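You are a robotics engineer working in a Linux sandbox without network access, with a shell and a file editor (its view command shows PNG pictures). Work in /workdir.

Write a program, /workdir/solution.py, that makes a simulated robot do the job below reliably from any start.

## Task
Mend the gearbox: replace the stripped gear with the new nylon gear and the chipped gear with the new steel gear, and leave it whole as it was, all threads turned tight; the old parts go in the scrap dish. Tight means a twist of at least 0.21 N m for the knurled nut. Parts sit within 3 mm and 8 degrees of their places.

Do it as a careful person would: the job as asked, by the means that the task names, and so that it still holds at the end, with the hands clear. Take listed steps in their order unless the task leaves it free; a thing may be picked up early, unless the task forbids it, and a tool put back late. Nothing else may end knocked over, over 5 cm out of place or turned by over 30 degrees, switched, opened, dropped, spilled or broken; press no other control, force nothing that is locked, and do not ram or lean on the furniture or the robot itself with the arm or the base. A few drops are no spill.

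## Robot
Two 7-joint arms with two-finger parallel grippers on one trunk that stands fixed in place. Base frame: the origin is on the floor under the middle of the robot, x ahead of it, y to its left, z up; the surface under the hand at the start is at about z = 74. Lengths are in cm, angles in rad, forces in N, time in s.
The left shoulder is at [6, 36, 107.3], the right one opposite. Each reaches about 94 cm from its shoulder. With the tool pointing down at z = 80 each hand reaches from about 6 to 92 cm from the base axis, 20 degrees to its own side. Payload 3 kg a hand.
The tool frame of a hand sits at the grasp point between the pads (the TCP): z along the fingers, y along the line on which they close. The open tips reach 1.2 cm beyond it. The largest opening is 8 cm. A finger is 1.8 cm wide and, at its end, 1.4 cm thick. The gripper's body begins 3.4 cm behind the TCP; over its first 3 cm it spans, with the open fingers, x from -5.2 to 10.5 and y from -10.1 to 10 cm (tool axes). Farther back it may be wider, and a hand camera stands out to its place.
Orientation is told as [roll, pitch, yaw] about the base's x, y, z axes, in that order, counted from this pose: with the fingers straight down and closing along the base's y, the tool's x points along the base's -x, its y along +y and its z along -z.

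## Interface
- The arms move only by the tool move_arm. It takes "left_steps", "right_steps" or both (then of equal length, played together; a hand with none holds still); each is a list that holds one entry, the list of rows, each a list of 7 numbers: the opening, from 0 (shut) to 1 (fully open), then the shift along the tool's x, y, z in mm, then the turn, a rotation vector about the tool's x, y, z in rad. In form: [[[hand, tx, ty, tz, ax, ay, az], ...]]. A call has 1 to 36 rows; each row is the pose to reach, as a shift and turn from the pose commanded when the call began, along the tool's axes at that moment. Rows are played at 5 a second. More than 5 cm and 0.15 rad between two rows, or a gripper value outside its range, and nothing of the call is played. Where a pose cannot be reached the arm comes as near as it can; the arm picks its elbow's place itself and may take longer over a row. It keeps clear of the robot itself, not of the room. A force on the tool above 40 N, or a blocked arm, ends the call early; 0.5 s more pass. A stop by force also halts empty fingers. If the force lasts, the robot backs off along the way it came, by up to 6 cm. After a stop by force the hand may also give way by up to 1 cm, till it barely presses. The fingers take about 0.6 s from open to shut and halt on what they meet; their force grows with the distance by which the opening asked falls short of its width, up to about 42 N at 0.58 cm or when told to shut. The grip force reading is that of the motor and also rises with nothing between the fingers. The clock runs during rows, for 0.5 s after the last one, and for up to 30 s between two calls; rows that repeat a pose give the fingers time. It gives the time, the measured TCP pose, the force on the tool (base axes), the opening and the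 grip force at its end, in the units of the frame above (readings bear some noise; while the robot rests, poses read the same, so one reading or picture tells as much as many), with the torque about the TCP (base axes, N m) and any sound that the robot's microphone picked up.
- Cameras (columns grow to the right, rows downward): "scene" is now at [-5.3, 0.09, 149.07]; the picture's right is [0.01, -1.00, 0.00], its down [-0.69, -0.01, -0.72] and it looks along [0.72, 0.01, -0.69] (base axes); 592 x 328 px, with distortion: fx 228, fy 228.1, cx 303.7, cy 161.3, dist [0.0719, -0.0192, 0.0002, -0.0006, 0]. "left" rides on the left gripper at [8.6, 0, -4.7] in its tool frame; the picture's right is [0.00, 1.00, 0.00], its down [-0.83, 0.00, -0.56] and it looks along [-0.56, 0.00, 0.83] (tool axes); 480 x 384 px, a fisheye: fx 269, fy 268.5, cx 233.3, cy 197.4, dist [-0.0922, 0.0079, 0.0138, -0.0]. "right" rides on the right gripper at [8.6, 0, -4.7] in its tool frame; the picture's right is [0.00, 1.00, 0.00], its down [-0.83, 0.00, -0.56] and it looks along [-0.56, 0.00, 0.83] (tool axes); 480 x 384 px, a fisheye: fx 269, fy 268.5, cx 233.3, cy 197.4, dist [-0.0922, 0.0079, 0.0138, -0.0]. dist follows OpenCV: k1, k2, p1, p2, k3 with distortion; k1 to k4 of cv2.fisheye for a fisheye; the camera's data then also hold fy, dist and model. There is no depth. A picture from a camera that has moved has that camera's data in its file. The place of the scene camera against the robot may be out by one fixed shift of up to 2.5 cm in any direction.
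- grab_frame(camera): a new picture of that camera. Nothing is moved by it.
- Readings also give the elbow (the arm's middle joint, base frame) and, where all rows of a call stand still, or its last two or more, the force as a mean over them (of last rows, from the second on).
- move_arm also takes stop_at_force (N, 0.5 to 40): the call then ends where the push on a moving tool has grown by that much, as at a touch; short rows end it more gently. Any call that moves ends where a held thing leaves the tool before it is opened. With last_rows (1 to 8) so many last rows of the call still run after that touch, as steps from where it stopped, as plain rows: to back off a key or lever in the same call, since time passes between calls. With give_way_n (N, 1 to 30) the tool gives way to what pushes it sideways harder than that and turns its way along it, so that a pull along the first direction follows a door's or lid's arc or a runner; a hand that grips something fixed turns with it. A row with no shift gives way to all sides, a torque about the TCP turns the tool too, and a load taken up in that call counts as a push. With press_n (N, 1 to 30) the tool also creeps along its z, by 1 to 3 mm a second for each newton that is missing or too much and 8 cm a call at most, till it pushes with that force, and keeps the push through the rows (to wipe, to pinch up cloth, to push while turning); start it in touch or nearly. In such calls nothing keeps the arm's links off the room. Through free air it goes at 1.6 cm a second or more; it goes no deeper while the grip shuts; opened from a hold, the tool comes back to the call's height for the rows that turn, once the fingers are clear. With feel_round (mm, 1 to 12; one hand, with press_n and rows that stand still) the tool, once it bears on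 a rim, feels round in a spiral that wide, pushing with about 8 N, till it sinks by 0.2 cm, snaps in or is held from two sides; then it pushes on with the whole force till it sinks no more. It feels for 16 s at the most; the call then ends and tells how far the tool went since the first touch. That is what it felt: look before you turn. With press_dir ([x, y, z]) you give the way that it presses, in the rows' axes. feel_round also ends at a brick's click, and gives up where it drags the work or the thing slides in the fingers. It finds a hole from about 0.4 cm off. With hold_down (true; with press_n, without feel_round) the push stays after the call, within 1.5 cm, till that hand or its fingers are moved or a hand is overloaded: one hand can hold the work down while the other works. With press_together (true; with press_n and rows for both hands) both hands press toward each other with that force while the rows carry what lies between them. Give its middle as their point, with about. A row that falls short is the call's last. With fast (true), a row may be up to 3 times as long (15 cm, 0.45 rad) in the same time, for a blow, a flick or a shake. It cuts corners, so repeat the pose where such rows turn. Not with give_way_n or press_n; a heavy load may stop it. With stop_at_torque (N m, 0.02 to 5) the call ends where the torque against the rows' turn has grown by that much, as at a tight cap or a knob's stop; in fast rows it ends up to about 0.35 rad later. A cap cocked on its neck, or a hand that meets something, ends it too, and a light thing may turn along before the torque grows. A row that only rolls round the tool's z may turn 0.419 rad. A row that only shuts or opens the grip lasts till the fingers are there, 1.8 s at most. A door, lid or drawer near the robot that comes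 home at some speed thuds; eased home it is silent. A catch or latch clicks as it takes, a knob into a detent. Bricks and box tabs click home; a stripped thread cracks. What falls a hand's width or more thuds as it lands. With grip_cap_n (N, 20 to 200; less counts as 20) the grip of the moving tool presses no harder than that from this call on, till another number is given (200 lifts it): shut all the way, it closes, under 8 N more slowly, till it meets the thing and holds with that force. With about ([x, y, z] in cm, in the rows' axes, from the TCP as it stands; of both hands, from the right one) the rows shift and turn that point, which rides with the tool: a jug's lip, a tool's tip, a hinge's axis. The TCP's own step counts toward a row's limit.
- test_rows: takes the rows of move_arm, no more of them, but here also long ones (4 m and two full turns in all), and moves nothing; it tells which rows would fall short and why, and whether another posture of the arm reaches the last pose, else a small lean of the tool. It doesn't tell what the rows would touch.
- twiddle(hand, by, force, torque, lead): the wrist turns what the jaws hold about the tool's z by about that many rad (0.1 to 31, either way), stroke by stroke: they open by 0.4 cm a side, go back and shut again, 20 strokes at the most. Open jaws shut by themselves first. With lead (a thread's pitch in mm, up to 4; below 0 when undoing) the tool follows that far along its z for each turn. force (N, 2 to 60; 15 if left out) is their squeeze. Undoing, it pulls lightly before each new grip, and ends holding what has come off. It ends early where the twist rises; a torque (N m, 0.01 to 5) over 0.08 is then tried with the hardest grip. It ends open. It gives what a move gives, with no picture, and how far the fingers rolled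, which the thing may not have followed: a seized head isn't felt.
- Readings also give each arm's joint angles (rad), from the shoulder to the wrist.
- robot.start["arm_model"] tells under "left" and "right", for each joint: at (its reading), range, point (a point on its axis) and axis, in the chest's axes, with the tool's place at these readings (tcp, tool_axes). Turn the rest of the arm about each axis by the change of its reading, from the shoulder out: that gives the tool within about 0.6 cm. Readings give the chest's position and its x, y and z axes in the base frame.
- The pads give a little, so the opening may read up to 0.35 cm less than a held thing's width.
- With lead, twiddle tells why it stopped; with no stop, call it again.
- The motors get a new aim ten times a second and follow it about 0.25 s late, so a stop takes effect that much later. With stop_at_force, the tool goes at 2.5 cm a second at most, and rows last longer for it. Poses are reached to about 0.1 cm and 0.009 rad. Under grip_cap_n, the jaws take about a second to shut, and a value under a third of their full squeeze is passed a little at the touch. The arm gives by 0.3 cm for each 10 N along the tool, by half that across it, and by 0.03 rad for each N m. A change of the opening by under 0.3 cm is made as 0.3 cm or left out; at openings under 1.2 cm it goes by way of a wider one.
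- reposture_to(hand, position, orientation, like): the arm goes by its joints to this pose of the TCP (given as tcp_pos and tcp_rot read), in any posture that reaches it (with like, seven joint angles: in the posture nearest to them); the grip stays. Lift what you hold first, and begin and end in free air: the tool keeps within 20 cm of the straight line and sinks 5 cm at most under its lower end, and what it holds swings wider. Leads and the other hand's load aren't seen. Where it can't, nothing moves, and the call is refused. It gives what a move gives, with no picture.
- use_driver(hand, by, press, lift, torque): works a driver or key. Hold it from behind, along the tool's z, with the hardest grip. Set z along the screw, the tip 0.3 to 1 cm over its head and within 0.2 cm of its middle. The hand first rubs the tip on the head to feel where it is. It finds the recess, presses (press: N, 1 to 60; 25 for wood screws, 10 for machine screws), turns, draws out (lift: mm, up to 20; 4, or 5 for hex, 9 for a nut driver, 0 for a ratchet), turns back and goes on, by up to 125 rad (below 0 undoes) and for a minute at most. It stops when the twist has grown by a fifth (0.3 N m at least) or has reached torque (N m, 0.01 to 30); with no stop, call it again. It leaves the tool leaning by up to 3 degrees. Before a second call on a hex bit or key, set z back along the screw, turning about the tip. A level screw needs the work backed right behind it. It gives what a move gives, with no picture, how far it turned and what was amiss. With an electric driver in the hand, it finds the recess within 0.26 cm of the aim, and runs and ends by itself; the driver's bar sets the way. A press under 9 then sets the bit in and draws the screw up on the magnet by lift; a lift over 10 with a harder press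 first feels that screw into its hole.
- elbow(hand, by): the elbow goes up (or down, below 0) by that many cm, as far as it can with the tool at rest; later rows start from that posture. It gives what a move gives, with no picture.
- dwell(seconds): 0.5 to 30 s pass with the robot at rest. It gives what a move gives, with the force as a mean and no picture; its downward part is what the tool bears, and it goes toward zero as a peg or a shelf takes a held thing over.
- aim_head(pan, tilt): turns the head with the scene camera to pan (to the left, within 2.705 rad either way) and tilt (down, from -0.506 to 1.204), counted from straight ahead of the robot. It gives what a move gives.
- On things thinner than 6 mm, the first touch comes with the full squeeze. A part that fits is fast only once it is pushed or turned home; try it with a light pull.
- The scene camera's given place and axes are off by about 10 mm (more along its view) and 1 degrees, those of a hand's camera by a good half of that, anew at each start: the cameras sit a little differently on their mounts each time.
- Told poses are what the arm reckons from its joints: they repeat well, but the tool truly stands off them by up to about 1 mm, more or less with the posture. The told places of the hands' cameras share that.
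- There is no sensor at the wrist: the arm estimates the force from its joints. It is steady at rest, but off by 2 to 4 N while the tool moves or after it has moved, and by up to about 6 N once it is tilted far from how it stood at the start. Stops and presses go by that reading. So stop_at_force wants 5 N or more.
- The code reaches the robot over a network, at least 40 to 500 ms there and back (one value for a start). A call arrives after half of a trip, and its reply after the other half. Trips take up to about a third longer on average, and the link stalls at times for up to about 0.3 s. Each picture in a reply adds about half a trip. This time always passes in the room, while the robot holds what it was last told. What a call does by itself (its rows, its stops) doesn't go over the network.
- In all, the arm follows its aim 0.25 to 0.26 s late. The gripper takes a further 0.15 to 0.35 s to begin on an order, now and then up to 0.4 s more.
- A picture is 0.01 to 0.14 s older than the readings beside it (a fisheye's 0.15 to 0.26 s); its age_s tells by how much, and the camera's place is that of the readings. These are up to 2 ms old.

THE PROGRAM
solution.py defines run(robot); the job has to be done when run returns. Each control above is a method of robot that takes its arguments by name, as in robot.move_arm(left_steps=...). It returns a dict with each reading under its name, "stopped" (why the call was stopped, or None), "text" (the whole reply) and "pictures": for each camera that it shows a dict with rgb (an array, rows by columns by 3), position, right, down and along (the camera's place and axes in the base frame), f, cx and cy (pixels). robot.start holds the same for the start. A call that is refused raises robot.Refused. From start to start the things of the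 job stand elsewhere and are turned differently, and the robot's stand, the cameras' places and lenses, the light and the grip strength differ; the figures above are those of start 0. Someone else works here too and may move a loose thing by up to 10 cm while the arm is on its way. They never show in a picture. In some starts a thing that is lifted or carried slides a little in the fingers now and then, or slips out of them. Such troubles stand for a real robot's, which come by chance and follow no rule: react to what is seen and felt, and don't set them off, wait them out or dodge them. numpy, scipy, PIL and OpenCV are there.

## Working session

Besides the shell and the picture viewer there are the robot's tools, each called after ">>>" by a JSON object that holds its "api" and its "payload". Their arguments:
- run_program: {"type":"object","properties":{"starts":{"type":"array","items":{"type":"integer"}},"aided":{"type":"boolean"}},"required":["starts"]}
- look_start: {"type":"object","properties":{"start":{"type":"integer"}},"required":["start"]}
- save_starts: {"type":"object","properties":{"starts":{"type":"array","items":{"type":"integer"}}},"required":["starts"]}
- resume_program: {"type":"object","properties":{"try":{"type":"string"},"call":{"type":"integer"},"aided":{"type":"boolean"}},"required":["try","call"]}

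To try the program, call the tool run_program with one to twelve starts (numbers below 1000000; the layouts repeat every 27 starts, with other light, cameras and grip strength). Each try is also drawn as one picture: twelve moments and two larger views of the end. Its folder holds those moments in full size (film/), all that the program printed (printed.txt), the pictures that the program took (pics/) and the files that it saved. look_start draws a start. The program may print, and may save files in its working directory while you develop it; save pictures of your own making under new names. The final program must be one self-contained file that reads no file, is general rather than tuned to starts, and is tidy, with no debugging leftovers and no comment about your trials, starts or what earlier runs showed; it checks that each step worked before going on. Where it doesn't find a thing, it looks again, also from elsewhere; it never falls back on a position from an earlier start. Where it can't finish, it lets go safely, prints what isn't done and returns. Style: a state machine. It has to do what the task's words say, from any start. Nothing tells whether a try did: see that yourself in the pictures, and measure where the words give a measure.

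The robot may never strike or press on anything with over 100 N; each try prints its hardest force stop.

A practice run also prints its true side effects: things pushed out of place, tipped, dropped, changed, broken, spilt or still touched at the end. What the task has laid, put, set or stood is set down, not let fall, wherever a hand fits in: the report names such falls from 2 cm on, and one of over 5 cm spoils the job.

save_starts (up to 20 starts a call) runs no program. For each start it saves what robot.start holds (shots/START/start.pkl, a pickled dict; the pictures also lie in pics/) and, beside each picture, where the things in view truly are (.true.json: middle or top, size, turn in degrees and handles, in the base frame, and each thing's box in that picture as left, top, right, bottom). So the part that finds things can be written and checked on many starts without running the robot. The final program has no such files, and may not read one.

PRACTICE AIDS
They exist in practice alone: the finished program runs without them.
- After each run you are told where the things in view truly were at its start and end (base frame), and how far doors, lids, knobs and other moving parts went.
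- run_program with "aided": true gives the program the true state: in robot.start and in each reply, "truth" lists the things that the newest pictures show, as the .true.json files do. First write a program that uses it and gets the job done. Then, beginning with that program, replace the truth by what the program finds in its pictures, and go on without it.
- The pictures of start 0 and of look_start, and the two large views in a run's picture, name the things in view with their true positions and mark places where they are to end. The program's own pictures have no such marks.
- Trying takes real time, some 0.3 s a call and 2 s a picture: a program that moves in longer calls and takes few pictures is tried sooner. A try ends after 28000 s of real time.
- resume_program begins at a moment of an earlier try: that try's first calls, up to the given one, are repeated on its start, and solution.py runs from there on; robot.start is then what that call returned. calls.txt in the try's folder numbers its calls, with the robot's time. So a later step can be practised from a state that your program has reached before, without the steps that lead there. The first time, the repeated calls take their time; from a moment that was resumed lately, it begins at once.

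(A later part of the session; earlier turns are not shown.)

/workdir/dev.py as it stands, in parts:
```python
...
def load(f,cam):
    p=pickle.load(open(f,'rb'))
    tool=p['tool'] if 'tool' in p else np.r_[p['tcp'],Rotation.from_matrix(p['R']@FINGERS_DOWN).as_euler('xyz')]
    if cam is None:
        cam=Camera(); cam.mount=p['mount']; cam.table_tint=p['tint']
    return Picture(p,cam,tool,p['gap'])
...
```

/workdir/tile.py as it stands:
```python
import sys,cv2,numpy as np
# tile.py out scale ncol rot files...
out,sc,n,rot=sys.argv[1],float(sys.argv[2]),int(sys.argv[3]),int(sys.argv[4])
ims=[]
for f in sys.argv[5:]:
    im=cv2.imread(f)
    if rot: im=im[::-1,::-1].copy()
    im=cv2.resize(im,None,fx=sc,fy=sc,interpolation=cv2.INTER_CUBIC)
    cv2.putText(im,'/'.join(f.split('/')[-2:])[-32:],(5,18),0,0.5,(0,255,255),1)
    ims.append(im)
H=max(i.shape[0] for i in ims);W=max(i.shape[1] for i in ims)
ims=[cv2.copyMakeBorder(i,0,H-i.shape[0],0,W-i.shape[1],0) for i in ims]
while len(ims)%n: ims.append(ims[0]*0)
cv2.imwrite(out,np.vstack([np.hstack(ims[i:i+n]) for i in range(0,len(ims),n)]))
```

>>> {"api": "run_program", "payload": {"starts": [124,125,126,127,128,129,130,131]}}

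```text
start 124: the program ran to its end; ended at 815 s after 461 calls; force stops 0; side effects: none; picture: runs/047_start124/film.png
truly, at the start (base frame, cm): gear case middle [73.5, 11.8, 79.6], turned -85.0 degrees; nylon gear middle [58.8, 15.3, 75.9], turned -98.0 degrees; steel gear middle [60.3, 25.7, 75.4], turned -80.0 degrees; gearbox cover middle [73.5, 6.1, 81.2], turned -85.0 degrees; knurled nut middle [73.4, 4.1, 84.7], turned -85.0 degrees; scrap top [68.0, -33.0, 74.4], turned -90.0 degrees; scrap dish middle [68.0, -33.0, 75.1], turned -90.0 degrees
truly, at the end (base frame, cm): gear case middle [73.4, 11.8, 79.6], turned -86.0 degrees; gearbox cover middle [73.2, 6.1, 81.2], turned -86.0 degrees; knurled nut middle [73.1, 4.1, 84.7], turned -29.0 degrees; stripped gear middle [71.1, -35.2, 76.3], turned -171.0 degrees; chipped gear middle [64.9, -33.0, 75.8], turned -110.0 degrees; scrap top [68.0, -33.0, 74.4], turned -90.0 degrees; scrap dish middle [68.0, -33.0, 75.1], turned -90.0 degrees
The nut has taken a twist of 0.32 N m.
The gearbox is mended.

start 125: the program ran to its end; ended at 764 s after 425 calls; force stops 0; side effects: none; picture: runs/047_start125/film.png
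truly, at the start (base frame, cm): gear case middle [65.2, -4.5, 79.6], turned -126.0 degrees; nylon gear middle [75.9, 16.5, 75.9], turned -80.0 degrees; steel gear middle [71.2, 30.2, 75.4], turned -77.0 degrees; gearbox cover middle [61.4, -8.8, 81.2], turned -126.0 degrees; knurled nut middle [60.1, -10.2, 84.7], turned -126.0 degrees; scrap top [78.0, -33.0, 74.4], turned -90.0 degrees; scrap dish middle [78.0, -33.0, 75.1], turned -90.0 degrees
truly, at the end (base frame, cm): gear case middle [65.1, -4.6, 79.6], turned -127.0 degrees; nylon gear middle [62.6, -6.6, 78.9], turned -96.0 degrees; steel gear middle [59.9, -10.2, 80.1], turned -150.0 degrees; gearbox cover middle [61.2, -8.9, 81.2], turned -127.0 degrees; knurled nut middle [59.9, -10.2, 84.7], turned -72.0 degrees; stripped gear middle [81.2, -35.4, 76.3], turned 156.0 degrees; chipped gear middle [74.8, -33.0, 75.8], turned -149.0 degrees; scrap top [78.0, -33.0, 74.4], turned -90.0 degrees
The nut has taken a twist of 0.40 N m.
The gearbox is mended.

start 126: the program ran to its end; ended at 807 s after 435 calls; force stops 0; side effects: none; picture: runs/047_start126/film.png
truly, at the start (base frame, cm): gear case middle [70.7, -5.0, 79.6], turned -104.0 degrees; nylon gear middle [58.8, 14.6, 75.9], turned -56.0 degrees; steel gear middle [62.8, 25.2, 75.4], turned -96.0 degrees; gearbox cover middle [68.8, -10.5, 81.2], turned -104.0 degrees; knurled nut middle [68.1, -12.3, 84.7], turned -104.0 degrees; scrap top [68.0, -33.0, 74.4], turned -90.0 degrees; scrap dish middle [68.0, -33.0, 75.1], turned -90.0 degrees
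truly, at the end (base frame, cm): gear case middle [70.6, -5.1, 79.6], turned -104.0 degrees; nylon gear middle [69.0, -7.9, 78.9], turned -67.0 degrees; steel gear middle [68.0, -12.3, 80.1], turned -138.0 degrees; gearbox cover middle [68.7, -10.5, 81.2], turned -104.0 degrees; knurled nut middle [67.9, -12.3, 84.7], turned -56.0 degrees; stripped gear middle [70.9, -35.3, 76.3], turned 170.0 degrees; chipped gear middle [64.7, -33.0, 75.8], turned -136.0 degrees; scrap top [68.0, -33.0, 74.4], turned -90.0 degrees; scrap dish middle [68.0, -33.0, 75.1], turned -90.0 degrees
The nut has taken a twist of 0.32 N m.
The gearbox is mended.

start 127: the program ran to its end; ended at 1751 s after 743 calls; force stops 0; side effects: none; picture: runs/047_start127/film.png
truly, at the start (base frame, cm): gear case middle [75.4, -3.4, 79.6], turned -75.0 degrees; nylon gear middle [57.8, 12.5, 75.9], turned -54.0 degrees; steel gear middle [62.0, 24.0, 75.4], turned -90.0 degrees; gearbox cover middle [76.4, -9.0, 81.2], turned -75.0 degrees; knurled nut middle [76.6, -11.0, 84.7], turned -75.0 degrees; scrap top [55.9, -1.0, 74.4], turned 104.0 degrees; scrap dish middle [55.9, -1.0, 75.1], turned 104.0 degrees
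truly, at the end (base frame, cm): gear case middle [75.2, -6.2, 79.6], turned -78.0 degrees; steel gear middle [76.0, -13.9, 80.1], turned -111.0 degrees; gearbox cover middle [75.9, -11.9, 81.2], turned -78.0 degrees; knurled nut middle [76.0, -13.9, 84.7], turned -26.0 degrees; stripped gear middle [59.4, -2.4, 76.3], turned -73.0 degrees; chipped gear middle [52.7, -1.8, 75.8], turned 120.0 degrees; scrap top [55.9, -1.0, 74.4], turned 104.0 degrees
SCRAP_CHIPPED_GEAR: the chipped gear slipped out of the fingers
SCRAP_CHIPPED_GEAR: can't find the chipped gear
SCRAP_CHIPPED_GEAR: can't find the chipped gear
SCRAP_CHIPPED_GEAR: can't find the chipped gear
SCRAP_CHIPPED_GEAR: can't find the chipped gear
The nut has taken a twist of 0.44 N m.
The gearbox is mended.

start 128: the program ran to its end; ended at 806 s after 444 calls; force stops 0; side effects: none; picture: runs/047_start128/film.png
truly, at the start (base frame, cm): gear case middle [68.5, 25.1, 79.6], turned -99.0 degrees; nylon gear middle [46.9, 27.6, 75.9], turned -87.0 degrees; steel gear middle [66.0, 44.6, 75.4], turned -104.0 degrees; gearbox cover middle [67.1, 19.5, 81.2], turned -99.0 degrees; knurled nut middle [66.5, 17.7, 84.7], turned -99.0 degrees; scrap top [63.0, -18.0, 74.4], turned -90.0 degrees; scrap dish middle [63.0, -18.0, 75.1], turned -90.0 degrees
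truly, at the end (base frame, cm): gear case middle [68.5, 25.1, 79.6], turned -100.0 degrees; gearbox cover middle [67.0, 19.5, 81.2], turned -100.0 degrees; knurled nut middle [66.4, 17.7, 84.7], turned -52.0 degrees; stripped gear middle [66.0, -15.7, 76.3], turned -101.0 degrees; chipped gear middle [59.9, -17.8, 75.8], turned -114.0 degrees; scrap top [63.0, -18.0, 74.4], turned -90.0 degrees; scrap dish middle [63.0, -18.0, 75.1], turned -90.0 degrees
The nut has taken a twist of 0.50 N m.
The gearbox is mended.

start 129: the program ran to its end; ended at 809 s after 465 calls; force stops 0; side effects: none; picture: runs/047_start129/film.png
truly, at the start (base frame, cm): gear case middle [69.8, -11.0, 79.6], turned -130.0 degrees; nylon gear middle [55.8, 12.3, 75.9], turned -121.0 degrees; steel gear middle [71.2, 23.5, 75.4], turned -93.0 degrees; gearbox cover middle [65.7, -15.1, 81.2], turned -130.0 degrees; knurled nut middle [64.3, -16.3, 84.7], turned -130.0 degrees; scrap top [63.0, -33.0, 74.4], turned -90.0 degrees; scrap dish middle [63.0, -33.0, 75.1], turned -90.0 degrees
truly, at the end (base frame, cm): gear case middle [69.7, -11.0, 79.6], turned -131.0 degrees; nylon gear middle [67.1, -12.9, 78.9], turned -145.0 degrees; steel gear middle [64.1, -16.3, 80.1], turned -160.0 degrees; gearbox cover middle [65.5, -15.1, 81.2], turned -131.0 degrees; knurled nut middle [64.1, -16.3, 84.7], turned -74.0 degrees; stripped gear middle [66.0, -35.2, 76.3], turned -105.0 degrees; chipped gear middle [59.8, -32.9, 75.8], turned -145.0 degrees; scrap top [63.0, -33.0, 74.4], turned -90.0 degrees; scrap dish middle [63.0, -33.0, 75.1], turned -90.0 degrees
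FIT_COVER: the fingers missed the cover
The nut has taken a twist of 0.46 N m.
The gearbox is mended.

start 130: the program ran to its end; ended at 719 s after 387 calls; force stops 0; side effects: none; picture: runs/047_start130/film.png
truly, at the start (base frame, cm): gear case middle [72.9, 4.8, 79.6], turned -88.0 degrees; nylon gear middle [44.7, 4.4, 75.9], turned -125.0 degrees; steel gear middle [68.4, 13.7, 75.4], turned -86.0 degrees; gearbox cover middle [72.6, -0.9, 81.2], turned -88.0 degrees; knurled nut middle [72.3, -2.8, 84.7], turned -88.0 degrees; scrap top [64.3, -22.9, 74.4], turned 110.0 degrees; scrap dish middle [64.3, -22.9, 75.1], turned 110.0 degrees
truly, at the end (base frame, cm): gear case middle [72.9, 4.8, 79.6], turned -89.0 degrees; nylon gear middle [72.2, 1.6, 78.9], turned -121.0 degrees; steel gear middle [72.3, -2.9, 80.1], turned -112.0 degrees; gearbox cover middle [72.5, -1.0, 81.2], turned -89.0 degrees; knurled nut middle [72.3, -2.9, 84.7], turned -39.0 degrees; stripped gear middle [66.6, -19.7, 76.3], turned -166.0 degrees; chipped gear middle [61.3, -24.0, 75.8], turned -126.0 degrees; scrap top [64.3, -22.9, 74.4], turned 110.0 degrees; scrap dish middle [64.3, -22.9, 75.1], turned 110.0 degrees
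The nut has taken a twist of 0.40 N m.
The gearbox is mended.

start 131: the program ran to its end; ended at 822 s after 391 calls; force stops 0; side effects: none; picture: runs/047_start131/film.png
truly, at the start (base frame, cm): gear case middle [64.0, -5.8, 79.6], turned -136.0 degrees; nylon gear middle [51.6, 15.3, 75.9], turned -97.0 degrees; steel gear middle [68.6, 28.6, 75.4], turned -93.0 degrees; gearbox cover middle [59.5, -9.4, 81.2], turned -136.0 degrees; knurled nut middle [57.9, -10.4, 84.7], turned -136.0 degrees; scrap top [68.0, -28.0, 74.4], turned -90.0 degrees; scrap dish middle [68.0, -28.0, 75.1], turned -90.0 degrees
truly, at the end (base frame, cm): gear case middle [63.9, -5.8, 79.6], turned -137.0 degrees; nylon gear middle [61.1, -7.3, 78.9], turned -117.0 degrees; steel gear middle [57.8, -10.4, 80.1], turned -83.0 degrees; gearbox cover middle [59.3, -9.3, 81.2], turned -137.0 degrees; knurled nut middle [57.8, -10.4, 84.7], turned -75.0 degrees; stripped gear middle [71.1, -30.2, 76.3], turned -115.0 degrees; chipped gear middle [64.7, -27.9, 75.8], turned -156.0 degrees; scrap top [68.0, -28.0, 74.4], turned -90.0 degrees; scrap dish middle [68.0, -28.0, 75.1], turned -90.0 degrees
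The nut has taken a twist of 0.33 N m.
The gearbox is mended.
```

```bash
cd /workdir && md5sum solution.py && ls runs/047_start127/pics | grep png | tr '\n' ' '; echo; wc -l runs/047_start127/calls.txt
```

```text
c947977211cbb8c3ad27ee147916f0fe  solution.py
000_left.png 000_right.png 000_scene.png 004_left.png 006_left.png 009_right.png 011_right.png 014_right.png 016_right.png 018_right.png 021_right.png 023_right.png 026_right.png 137_right.png 140_right.png 147_right.png 152_right.png 156_right.png 162_right.png 168_right.png 174_right.png 176_right.png 178_right.png 180_right.png 182_right.png 185_right.png 187_right.png 189_right.png 192_right.png 195_right.png 197_right.png 199_right.png 202_left.png 204_left.png 207_right.png 209_right.png 211_right.png 213_right.png 215_right.png 218_right.png 220_right.png 222_right.png 225_left.png 228_left.png 230_left.png 232_left.png 234_left.png 236_left.png 238_left.png 240_left.png 243_left.png 246_right.png 248_right.png 250_right.png 253_right.png 255_right.png 257_right.png 259_right.png 261_right.png 263_right.png 265_right.png 268_right.png 270_right.png 272_right.png 274_right.png 276_right.png 279_right.png 281_right.png 283_right.png 287_left.png 289_left.png 291_right.png 293_right.png 296_right.png 298_right.png 300_right.png 303_left.png 305_left.png 307_left.png 312_right.png 314_right.png 316_right.png 318_right.png 320_right.png 322_right.png 327_left.png 329_left.png 331_left.png 334_right.png 336_right.png 338_right.png 341_right.png 343_right.png 345_right.png 347_right.png 349_right.png 351_right.png 354_right.png 356_right.png 358_right.png 361_left.png 363_left.png 365_right.png 367_right.png 369_right.png 371_right.png 373_right.png 376_right.png 378_right.png 380_right.png 384_left.png 386_left.png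 388_left.png 393_right.png 395_right.png 397_right.png 399_right.png 401_right.png 403_right.png 405_right.png 407_right.png 409_right.png 411_right.png 413_right.png 416_right.png 418_right.png 420_right.png 422_right.png 425_right.png 427_right.png 429_right.png 433_left.png 435_left.png 437_right.png 440_right.png 442_right.png 444_right.png 446_right.png 448_right.png 450_right.png 453_right.png 456_left.png 458_left.png 460_left.png 463_right.png 465_right.png 467_right.png 469_right.png 472_right.png 474_right.png 476_right.png 478_right.png 480_right.png 482_right.png 484_right.png 486_right.png 488_right.png 490_right.png 492_right.png 495_right.png 497_right.png 499_right.png 521_right.png 523_right.png 525_right.png 527_right.png 529_right.png 531_right.png 533_right.png 538_right.png 541_right.png 543_right.png 549_right.png 551_right.png 554_right.png 556_right.png 561_right.png 564_right.png 566_right.png 572_right.png 574_right.png 576_right.png 578_right.png 583_right.png 586_right.png 593_right.png 598_left.png 603_left.png 606_left.png 613_right.png 615_right.png 620_right.png 623_right.png 633_right.png 635_right.png 637_right.png 642_right.png 645_right.png 653_right.png 655_right.png 657_right.png 662_right.png 665_right.png 672_right.png 674_right.png 796_right.png 798_right.png 800_right.png 802_right.png 
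743 runs/047_start127/calls.txt
```

View /workdir/runs/047_start127/film.png

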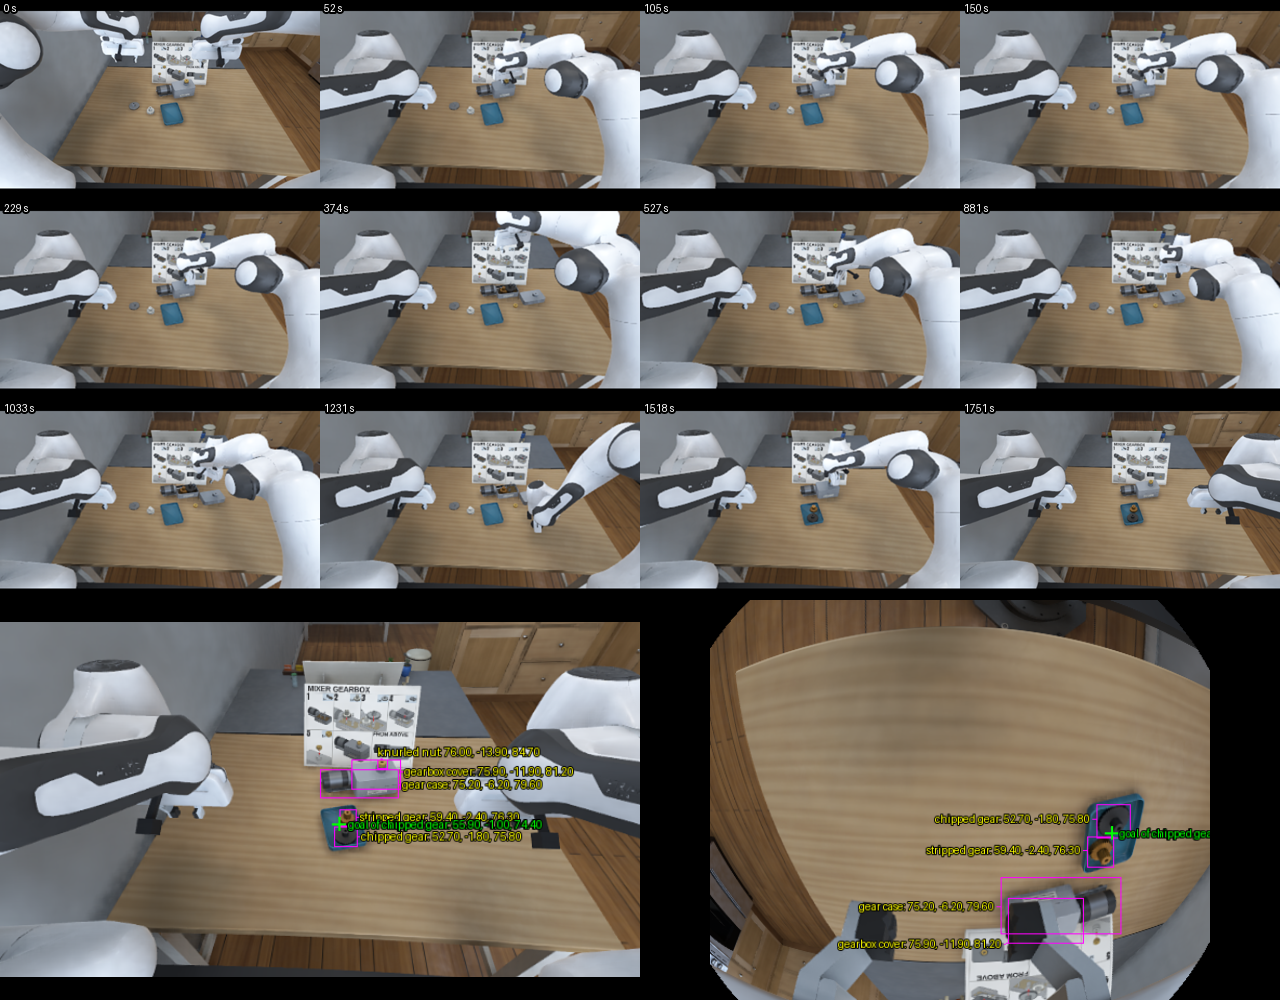

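```bash
cd /workdir && P=runs/047_start127/pics; python3 tile.py /tmp/a127.png 0.8 4 1 $P/{162,168,174,176,178,180,182,185,187,189,192,195}_*.png; python3 tile.py /tmp/b127.png 0.8 4 1 $P/{486,488,490,492,495,497,499,521,523,525,533,538}_*.png; sed -n 440,480p runs/047_start127/calls.txt | tr '\n' ';'
```

```text
440 1135.6 s grab_frame;441 1168.2 s move_arm;442 1168.4 s grab_frame;443 1171.0 s move_arm;444 1171.2 s grab_frame;445 1175.2 s move_arm;446 1175.4 s grab_frame;447 1191.6 s test_rows;448 1193.9 s move_arm;449 1195.4 s elbow;450 1196.9 s move_arm;451 1202.5 s move_arm;452 1203.4 s move_arm;453 1206.0 s move_arm;454 1207.7 s move_arm;455 1213.2 s move_arm;456 1215.9 s move_arm;457 1217.3 s move_arm;458 1222.5 s move_arm;459 1222.7 s test_rows;460 1224.4 s move_arm;461 1225.9 s move_arm;462 1230.6 s move_arm;463 1232.2 s move_arm;464 1233.5 s move_arm;465 1235.2 s move_arm;466 1238.7 s move_arm;467 1238.9 s grab_frame;468 1241.6 s move_arm;469 1241.8 s grab_frame;470 1245.8 s move_arm;471 1246.0 s grab_frame;472 1248.8 s move_arm;473 1249.0 s grab_frame;474 1252.2 s move_arm;475 1252.4 s grab_frame;476 1257.1 s move_arm;477 1257.2 s grab_frame;478 1265.4 s move_arm;479 1265.6 s grab_frame;480 1268.5 s move_arm;
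```

View /tmp/a127.png

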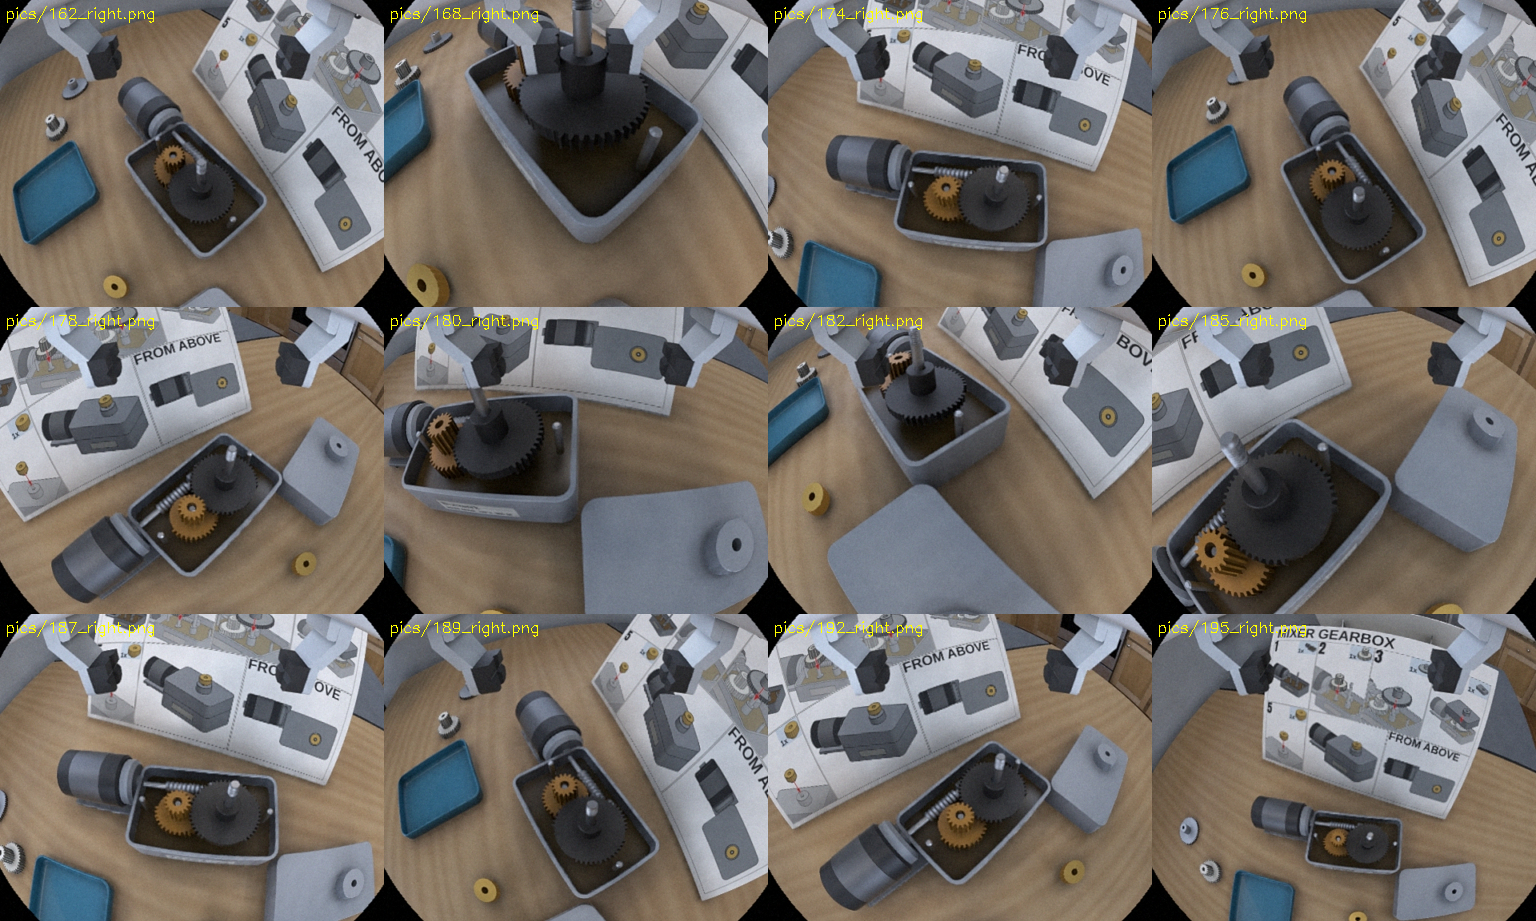

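View /tmp/b127.png

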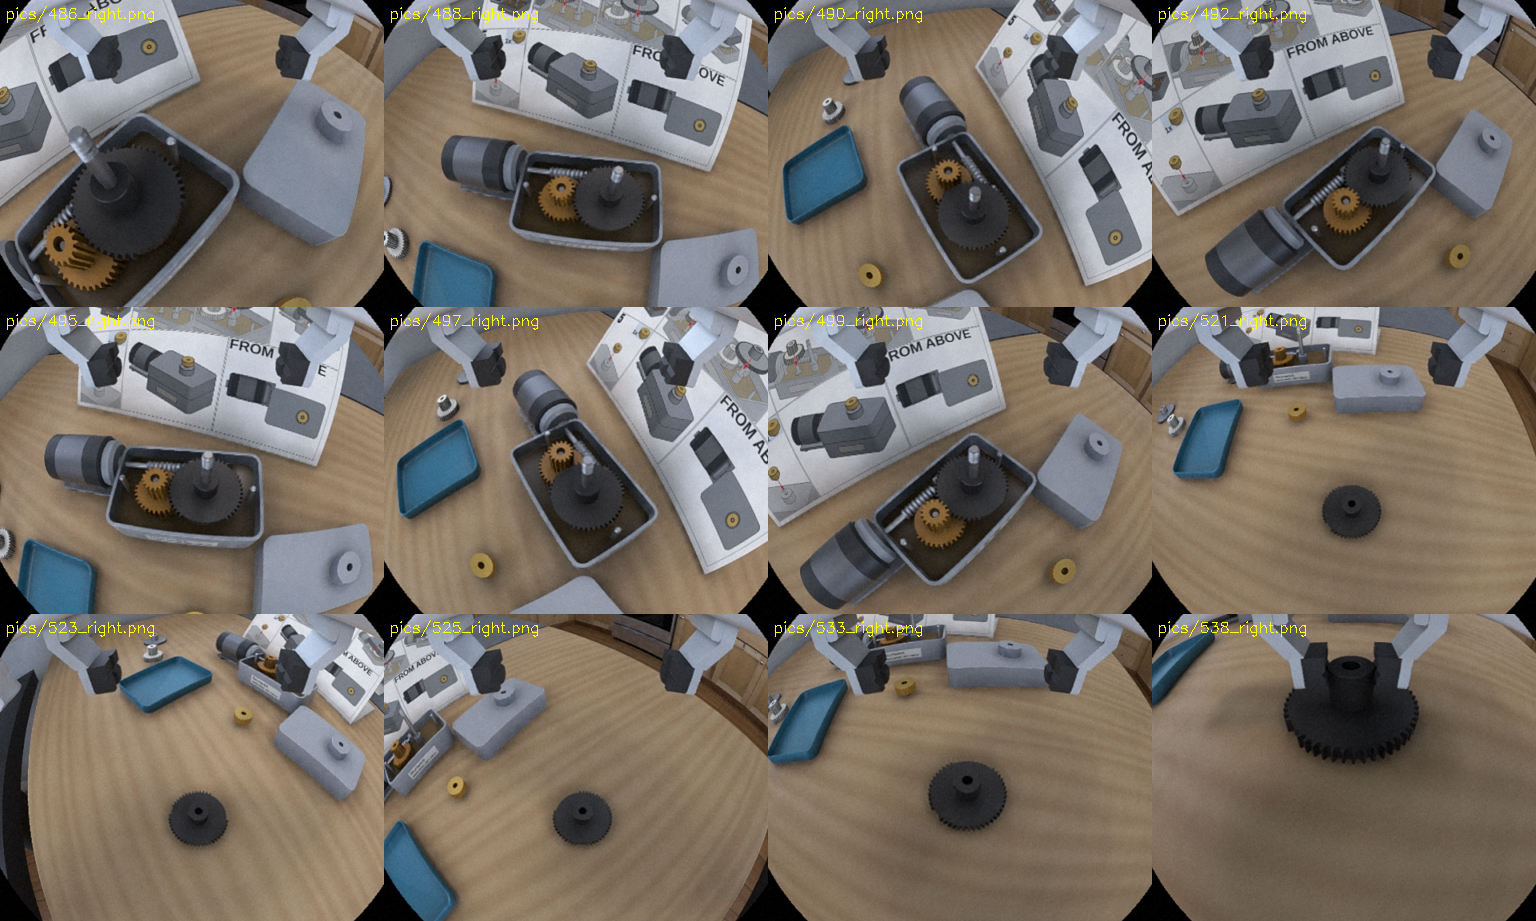

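```bash
cd /workdir && sed -n 128,162p runs/047_start127/calls.txt | tr '\n' ';'; echo; ls src; wc -l src/*; cat build.py; for n in 162 168 174; do python3 -c "
import json;d=json.load(open('runs/047_start127/pics/${n}_right.json'));print($n,{k:d[k] for k in d if k in('position','along','right','age_s')})"; done
```

```text
128 278.6 s move_arm;129 280.6 s move_arm;130 282.3 s move_arm;131 283.6 s move_arm;132 286.9 s move_arm;133 287.1 s grab_frame;134 289.5 s move_arm;135 290.7 s move_arm;136 292.4 s move_arm;137 294.1 s move_arm;138 294.3 s grab_frame;139 299.9 s move_arm;140 301.4 s move_arm;141 302.7 s move_arm;142 305.0 s move_arm;143 305.2 s grab_frame;144 307.8 s move_arm;145 307.9 s grab_frame;146 312.0 s move_arm;147 312.2 s grab_frame;148 315.5 s move_arm;149 315.7 s grab_frame;150 319.1 s move_arm;151 319.2 s grab_frame;152 323.7 s move_arm;153 323.9 s grab_frame;154 334.2 s move_arm;155 334.4 s grab_frame;156 337.0 s move_arm;157 337.2 s grab_frame;158 341.2 s move_arm;159 341.4 s grab_frame;160 374.2 s move_arm;161 374.3 s grab_frame;162 377.0 s move_arm;
devtail.py
p1_shapes.py
p2_vision.py
p3_hand.py
p4_scene.py
p5_job.py
   83 src/devtail.py
  203 src/p1_shapes.py
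  359 src/p2_vision.py
  256 src/p3_hand.py
  199 src/p4_scene.py
  780 src/p5_job.py
 1880 total
import sys,glob,re
parts=[''.join(l for l in open(f) if '#DEV' not in l).strip('\n') for f in sorted(glob.glob('/workdir/src/p*.py'))]
text='\n\n\n'.join(parts)+'\n'
if 'dev' in sys.argv: text+=open('/workdir/src/devtail.py').read()
for f in sys.argv[2:]: text+=open(f).read()
if 'dev' in sys.argv: text+='\nrun = _hooked(run)\n'
open('/workdir/solution.py','w').write(text)
compile(text,'solution.py','exec'); print(len(text.split('\n')),'lines')
162 {'position': [72.88, -18.79, 99.81], 'right': [-0.9041, 0.4275, 0.0055], 'along': [0.2366, 0.5111, -0.8263], 'age_s': 0.248}
168 {'position': [72.88, -18.84, 86.74], 'right': [-0.9009, 0.4341, -0.0015], 'along': [0.2456, 0.5068, -0.8263], 'age_s': 0.249}
174 {'position': [68.46, -13.85, 98.71], 'right': [-0.3373, 0.9414, 0.0012], 'along': [0.5248, 0.1891, -0.83], 'age_s': 0.235}
```

```bash
cd /workdir && grep -n "^def \|^class \|^    def " solution.py
```

```text
23:def turn_of(pose):
27:def tilt_of(pose):
31:def to_base(pose, points):
35:def to_local(pose, points):
39:def compose(outer, inner):
44:def invert(pose):
48:def upright(x, y, z, yaw=0.0):
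52:def raised(pose, by):
56:def at_height(points, z):
60:def apart(one, other):
65:def wrap(angle):
69:def square_grid(centre, half, step):
86:def disc(radius, foot, top, blur=0.6, x=0.0, y=0.0):
90:def bore(radius, top):
94:def housing(foot, top):
115:def closed_case(cover_foot, nut_foot=None):
122:def is_round(shape):
126:def height_of(shape):
130:def hub_of(shape):
135:def lying_poses(shape, steepest):
147:def all_round(shape):
154:def outline(block, step=0.3):
175:def plan_distance(block, points):
181:def hull_of(block):
187:def hulls_of(shape, pose):
192:def skin_of(shape):
208:def sample(image, pixels):
216:def ramp(values, start, end):
220:class Camera:
223:    def __init__(self):
228:class Picture:
231:    def __init__(self, data, camera, tool, gap):
247:    def eye(self, mount=None):
253:    def project(self, points, mount=None):
262:    def silhouette(self, hulls, border=0):
269:    def hide(self, shape, pose, border):
273:    def _hide_fingers(self, gap):
283:    def _sort_colours(self, rgb):
304:    def slopes(self, blur):
319:def lines_of(shape):
337:def visible_edges(shape, pose, picture):
354:def edge_support(tensor, pixels, normals):
362:def support(shape, pose, picture):
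373:def best_shift(shape, pose, picture, reach, turns):
393:def edge_score(shape, pose, picture):
402:def best_rise(shape, pose, picture, lowest, highest):
409:def snap(edges, picture, reach):
428:def match_edges(shape, poses, pictures, reach):
435:def adjust(matches, pose, prior, spread, free_mount):
440:    def misfit(values):
463:def refine(shape, pose, pictures, spread, prior=None, free_mount=False, reaches=(4, 3, 2)):
471:def spread_on_floor(shape, height=0.0):
475:def fit_standing(shape, pose, picture, reach=1.0, height=0.0):
481:def colour_share(shape, colour, pose, picture):
487:def overlap(shape, colour, pose, picture):
494:def fit_lying(shape, colour, points, pictures, steepest, hints=()):
496:    def edges(pose):
499:    def backing(pose, pictures=pictures):
503:    def best_depth(pose):
518:def calibrate(shape, pose, pictures):
528:def patches(shape, colour, picture, centre, reach, yaws):
540:    def share(values, seen, mask):
555:def peaks(scores, grid, yaws, spacing):
567:class Setback(Exception):
571:class Thing:
574:    def __init__(self, name, shape, colour):
583:    def shape(self):
587:    def pose(self):
590:    def rest_on(self, base, pose):
595:class Part(Thing):
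603:    def __init__(self, name, shape, tone, hold, width, seat, entry, rest=0.0):
633:def steps_between(start, end, shift=ROW_SHIFT):
640:def finger_blocks(gap):
647:class Hand:
650:    def __init__(self, robot, side):
664:    def _read(self, reply):
673:    def _call(self, control, **arguments):
681:    def stretch(self, pose):
684:    def bearing(self, pose):
687:    def spare_reach(self, pose):
691:    def straighten_elbow(self):
697:    def pose_for(self, part_pose, yaw):
705:    def _step_to(self, pose):
711:    def _rows(self, steps):
715:    def reaches(self, waypoints):
724:    def play(self, poses, **options):
732:    def _move(self, steps, **options):
744:    def roll_to(self, yaw):
750:    def follow(self, waypoints, shift=ROW_SHIFT):
761:    def settle(self, pose):
768:    def probe(self, pose, force):
774:    def feel_down(self):
778:    def wiggle_down(self, angle, force):
783:    def set_opening(self, opening):
787:    def grip(self, part, width):
794:    def take(self, part):
798:    def release(self, base, pose):
804:    def let_go(self):
811:    def back_off(self):
816:    def picture(self):
832:class Case(Thing):
835:    def __init__(self, cover, nut):
841:    def shape(self):
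847:class Scene:
850:    def __init__(self):
869:    def known(self, but=()):
875:    def skins(self, but=()):
881:    def spot(self, thing, pictures, centre, reach):
904:    def track(self, thing, picture):
913:    def rise_on_pin(self, part, pictures, highest):
925:    def sightings(self, part, picture, centre, reach):
935:    def perches(self, part, centre, reach):
945:    def _taken(self, thing, pose):
952:    def in_dish(self, point):
955:    def floor_at(self, thing, pose):
960:    def map_table(self, picture):
968:    def _distance_from(self, blocked, points):
973:    def room_from_walls(self, points):
977:    def over_table(self, points):
981:    def leeway(self, pose):
985:    def room_on_table(self, but):
993:def tidied(mask, gaps):
999:def clear_height(blocks, pose, skins, margin):
1005:def fouls(blocks, pose, skins, margin):
1011:def carried_blocks(hand):
1047:def grips_on(part):
1067:class Handler:
1070:    def __init__(self, robot, scene):
1076:    def travel(self, hand, aim):
1089:    def go_home(self, hand):
1093:    def use(self, hand):
1100:    def nearest_hand(self, *poses):
1103:    def serves(self, hand, pose, slack=0.0):
1106:    def viewpoint(self, hand, point, height, yaw):
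1122:    def far_pictures(self, view):
1133:    def survey(self, things):
1145:    def grip_point(self, thing):
1150:    def clear_picture(self, hand):
1157:    def view(self, hand, thing, height, yaw=None):
1163:    def look_at(self, hand, thing, yaw=None, height=LOOK_HEIGHT):
1179:    def look_round(self, hand, thing):
1189:    def keen_hand(self, point):
1199:    def views_of(self, point, height):
1208:    def find_astray(self, part):
1221:    def follow_up(self, part, pictures, centre, reach):
1230:    def examine(self, part, point, reach):
1263:    def calibrate_on(self, hand, thing):
1277:    def measure_grip(self, hand, picture):
1286:    def choose_yaw(self, hand, part, pose, base):
1310:    def cramped(self, part, grasp):
1315:    def grasp_of(self, hand, part):
1318:    def stands_free(self, part):
1323:    def free_spot(self, part, hands, towards=None, room=None, within=True):
1346:    def dish_spot(self, hand, part):
1362:    def reach_for(self, hand, part):
1379:    def close_in(self, hand, part, grasp):
1384:    def pick(self, hand, part):
1389:    def lift(self, hand, part):
1398:    def draw_off(self, hand, on_pin=True):
1404:    def set_down(self, hand, pose, base):
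1416:    def carrying_yaw(self, hand, pose, base):
1422:    def thread_on(self, hand):
1443:    def rescue(self, part):
1462:    def leaning_room(self, pose):
1467:    def lean_over(self, hand, pose):
1475:    def can_lean(self, hand, pose):
1479:    def choose_grip(self, hand, part):
1505:    def choose_leaning_spot(self, hand, lean):
1524:    def fetch(self, part, base):
1556:class State(Enum):
1571:class Job:
1574:    def __init__(self, robot):
1578:    def run(self):
1593:    def recover(self):
1613:    def finish(self):
1629:    def park(self, hand):
1632:    def survey(self):
1637:    def wind_round_nut(self, hand, yaw):
1644:    def grip_nut(self, hand, yaw):
1648:    def turn_nut(self, hand, yaw, **options):
1653:    def twist_readings(self, hand):
1661:    def twist_on_nut(self, hand):
1673:    def remove_nut(self):
1693:    def remove_cover(self):
1699:    def scrap(self, gear):
1709:    def lies_in_dish(self, hand, gear):
1714:    def scrap_chipped_gear(self):
1718:    def scrap_stripped_gear(self):
1722:    def fit(self, part):
1738:    def sits(self, hand, part, highest):
1747:    def fit_nylon_gear(self):
1751:    def fit_steel_gear(self):
1755:    def fit_cover(self):
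1759:    def start_nut(self):
1763:    def tighten_nut(self):
1785:    def check_scrap(self):
1796:def run(robot):
```

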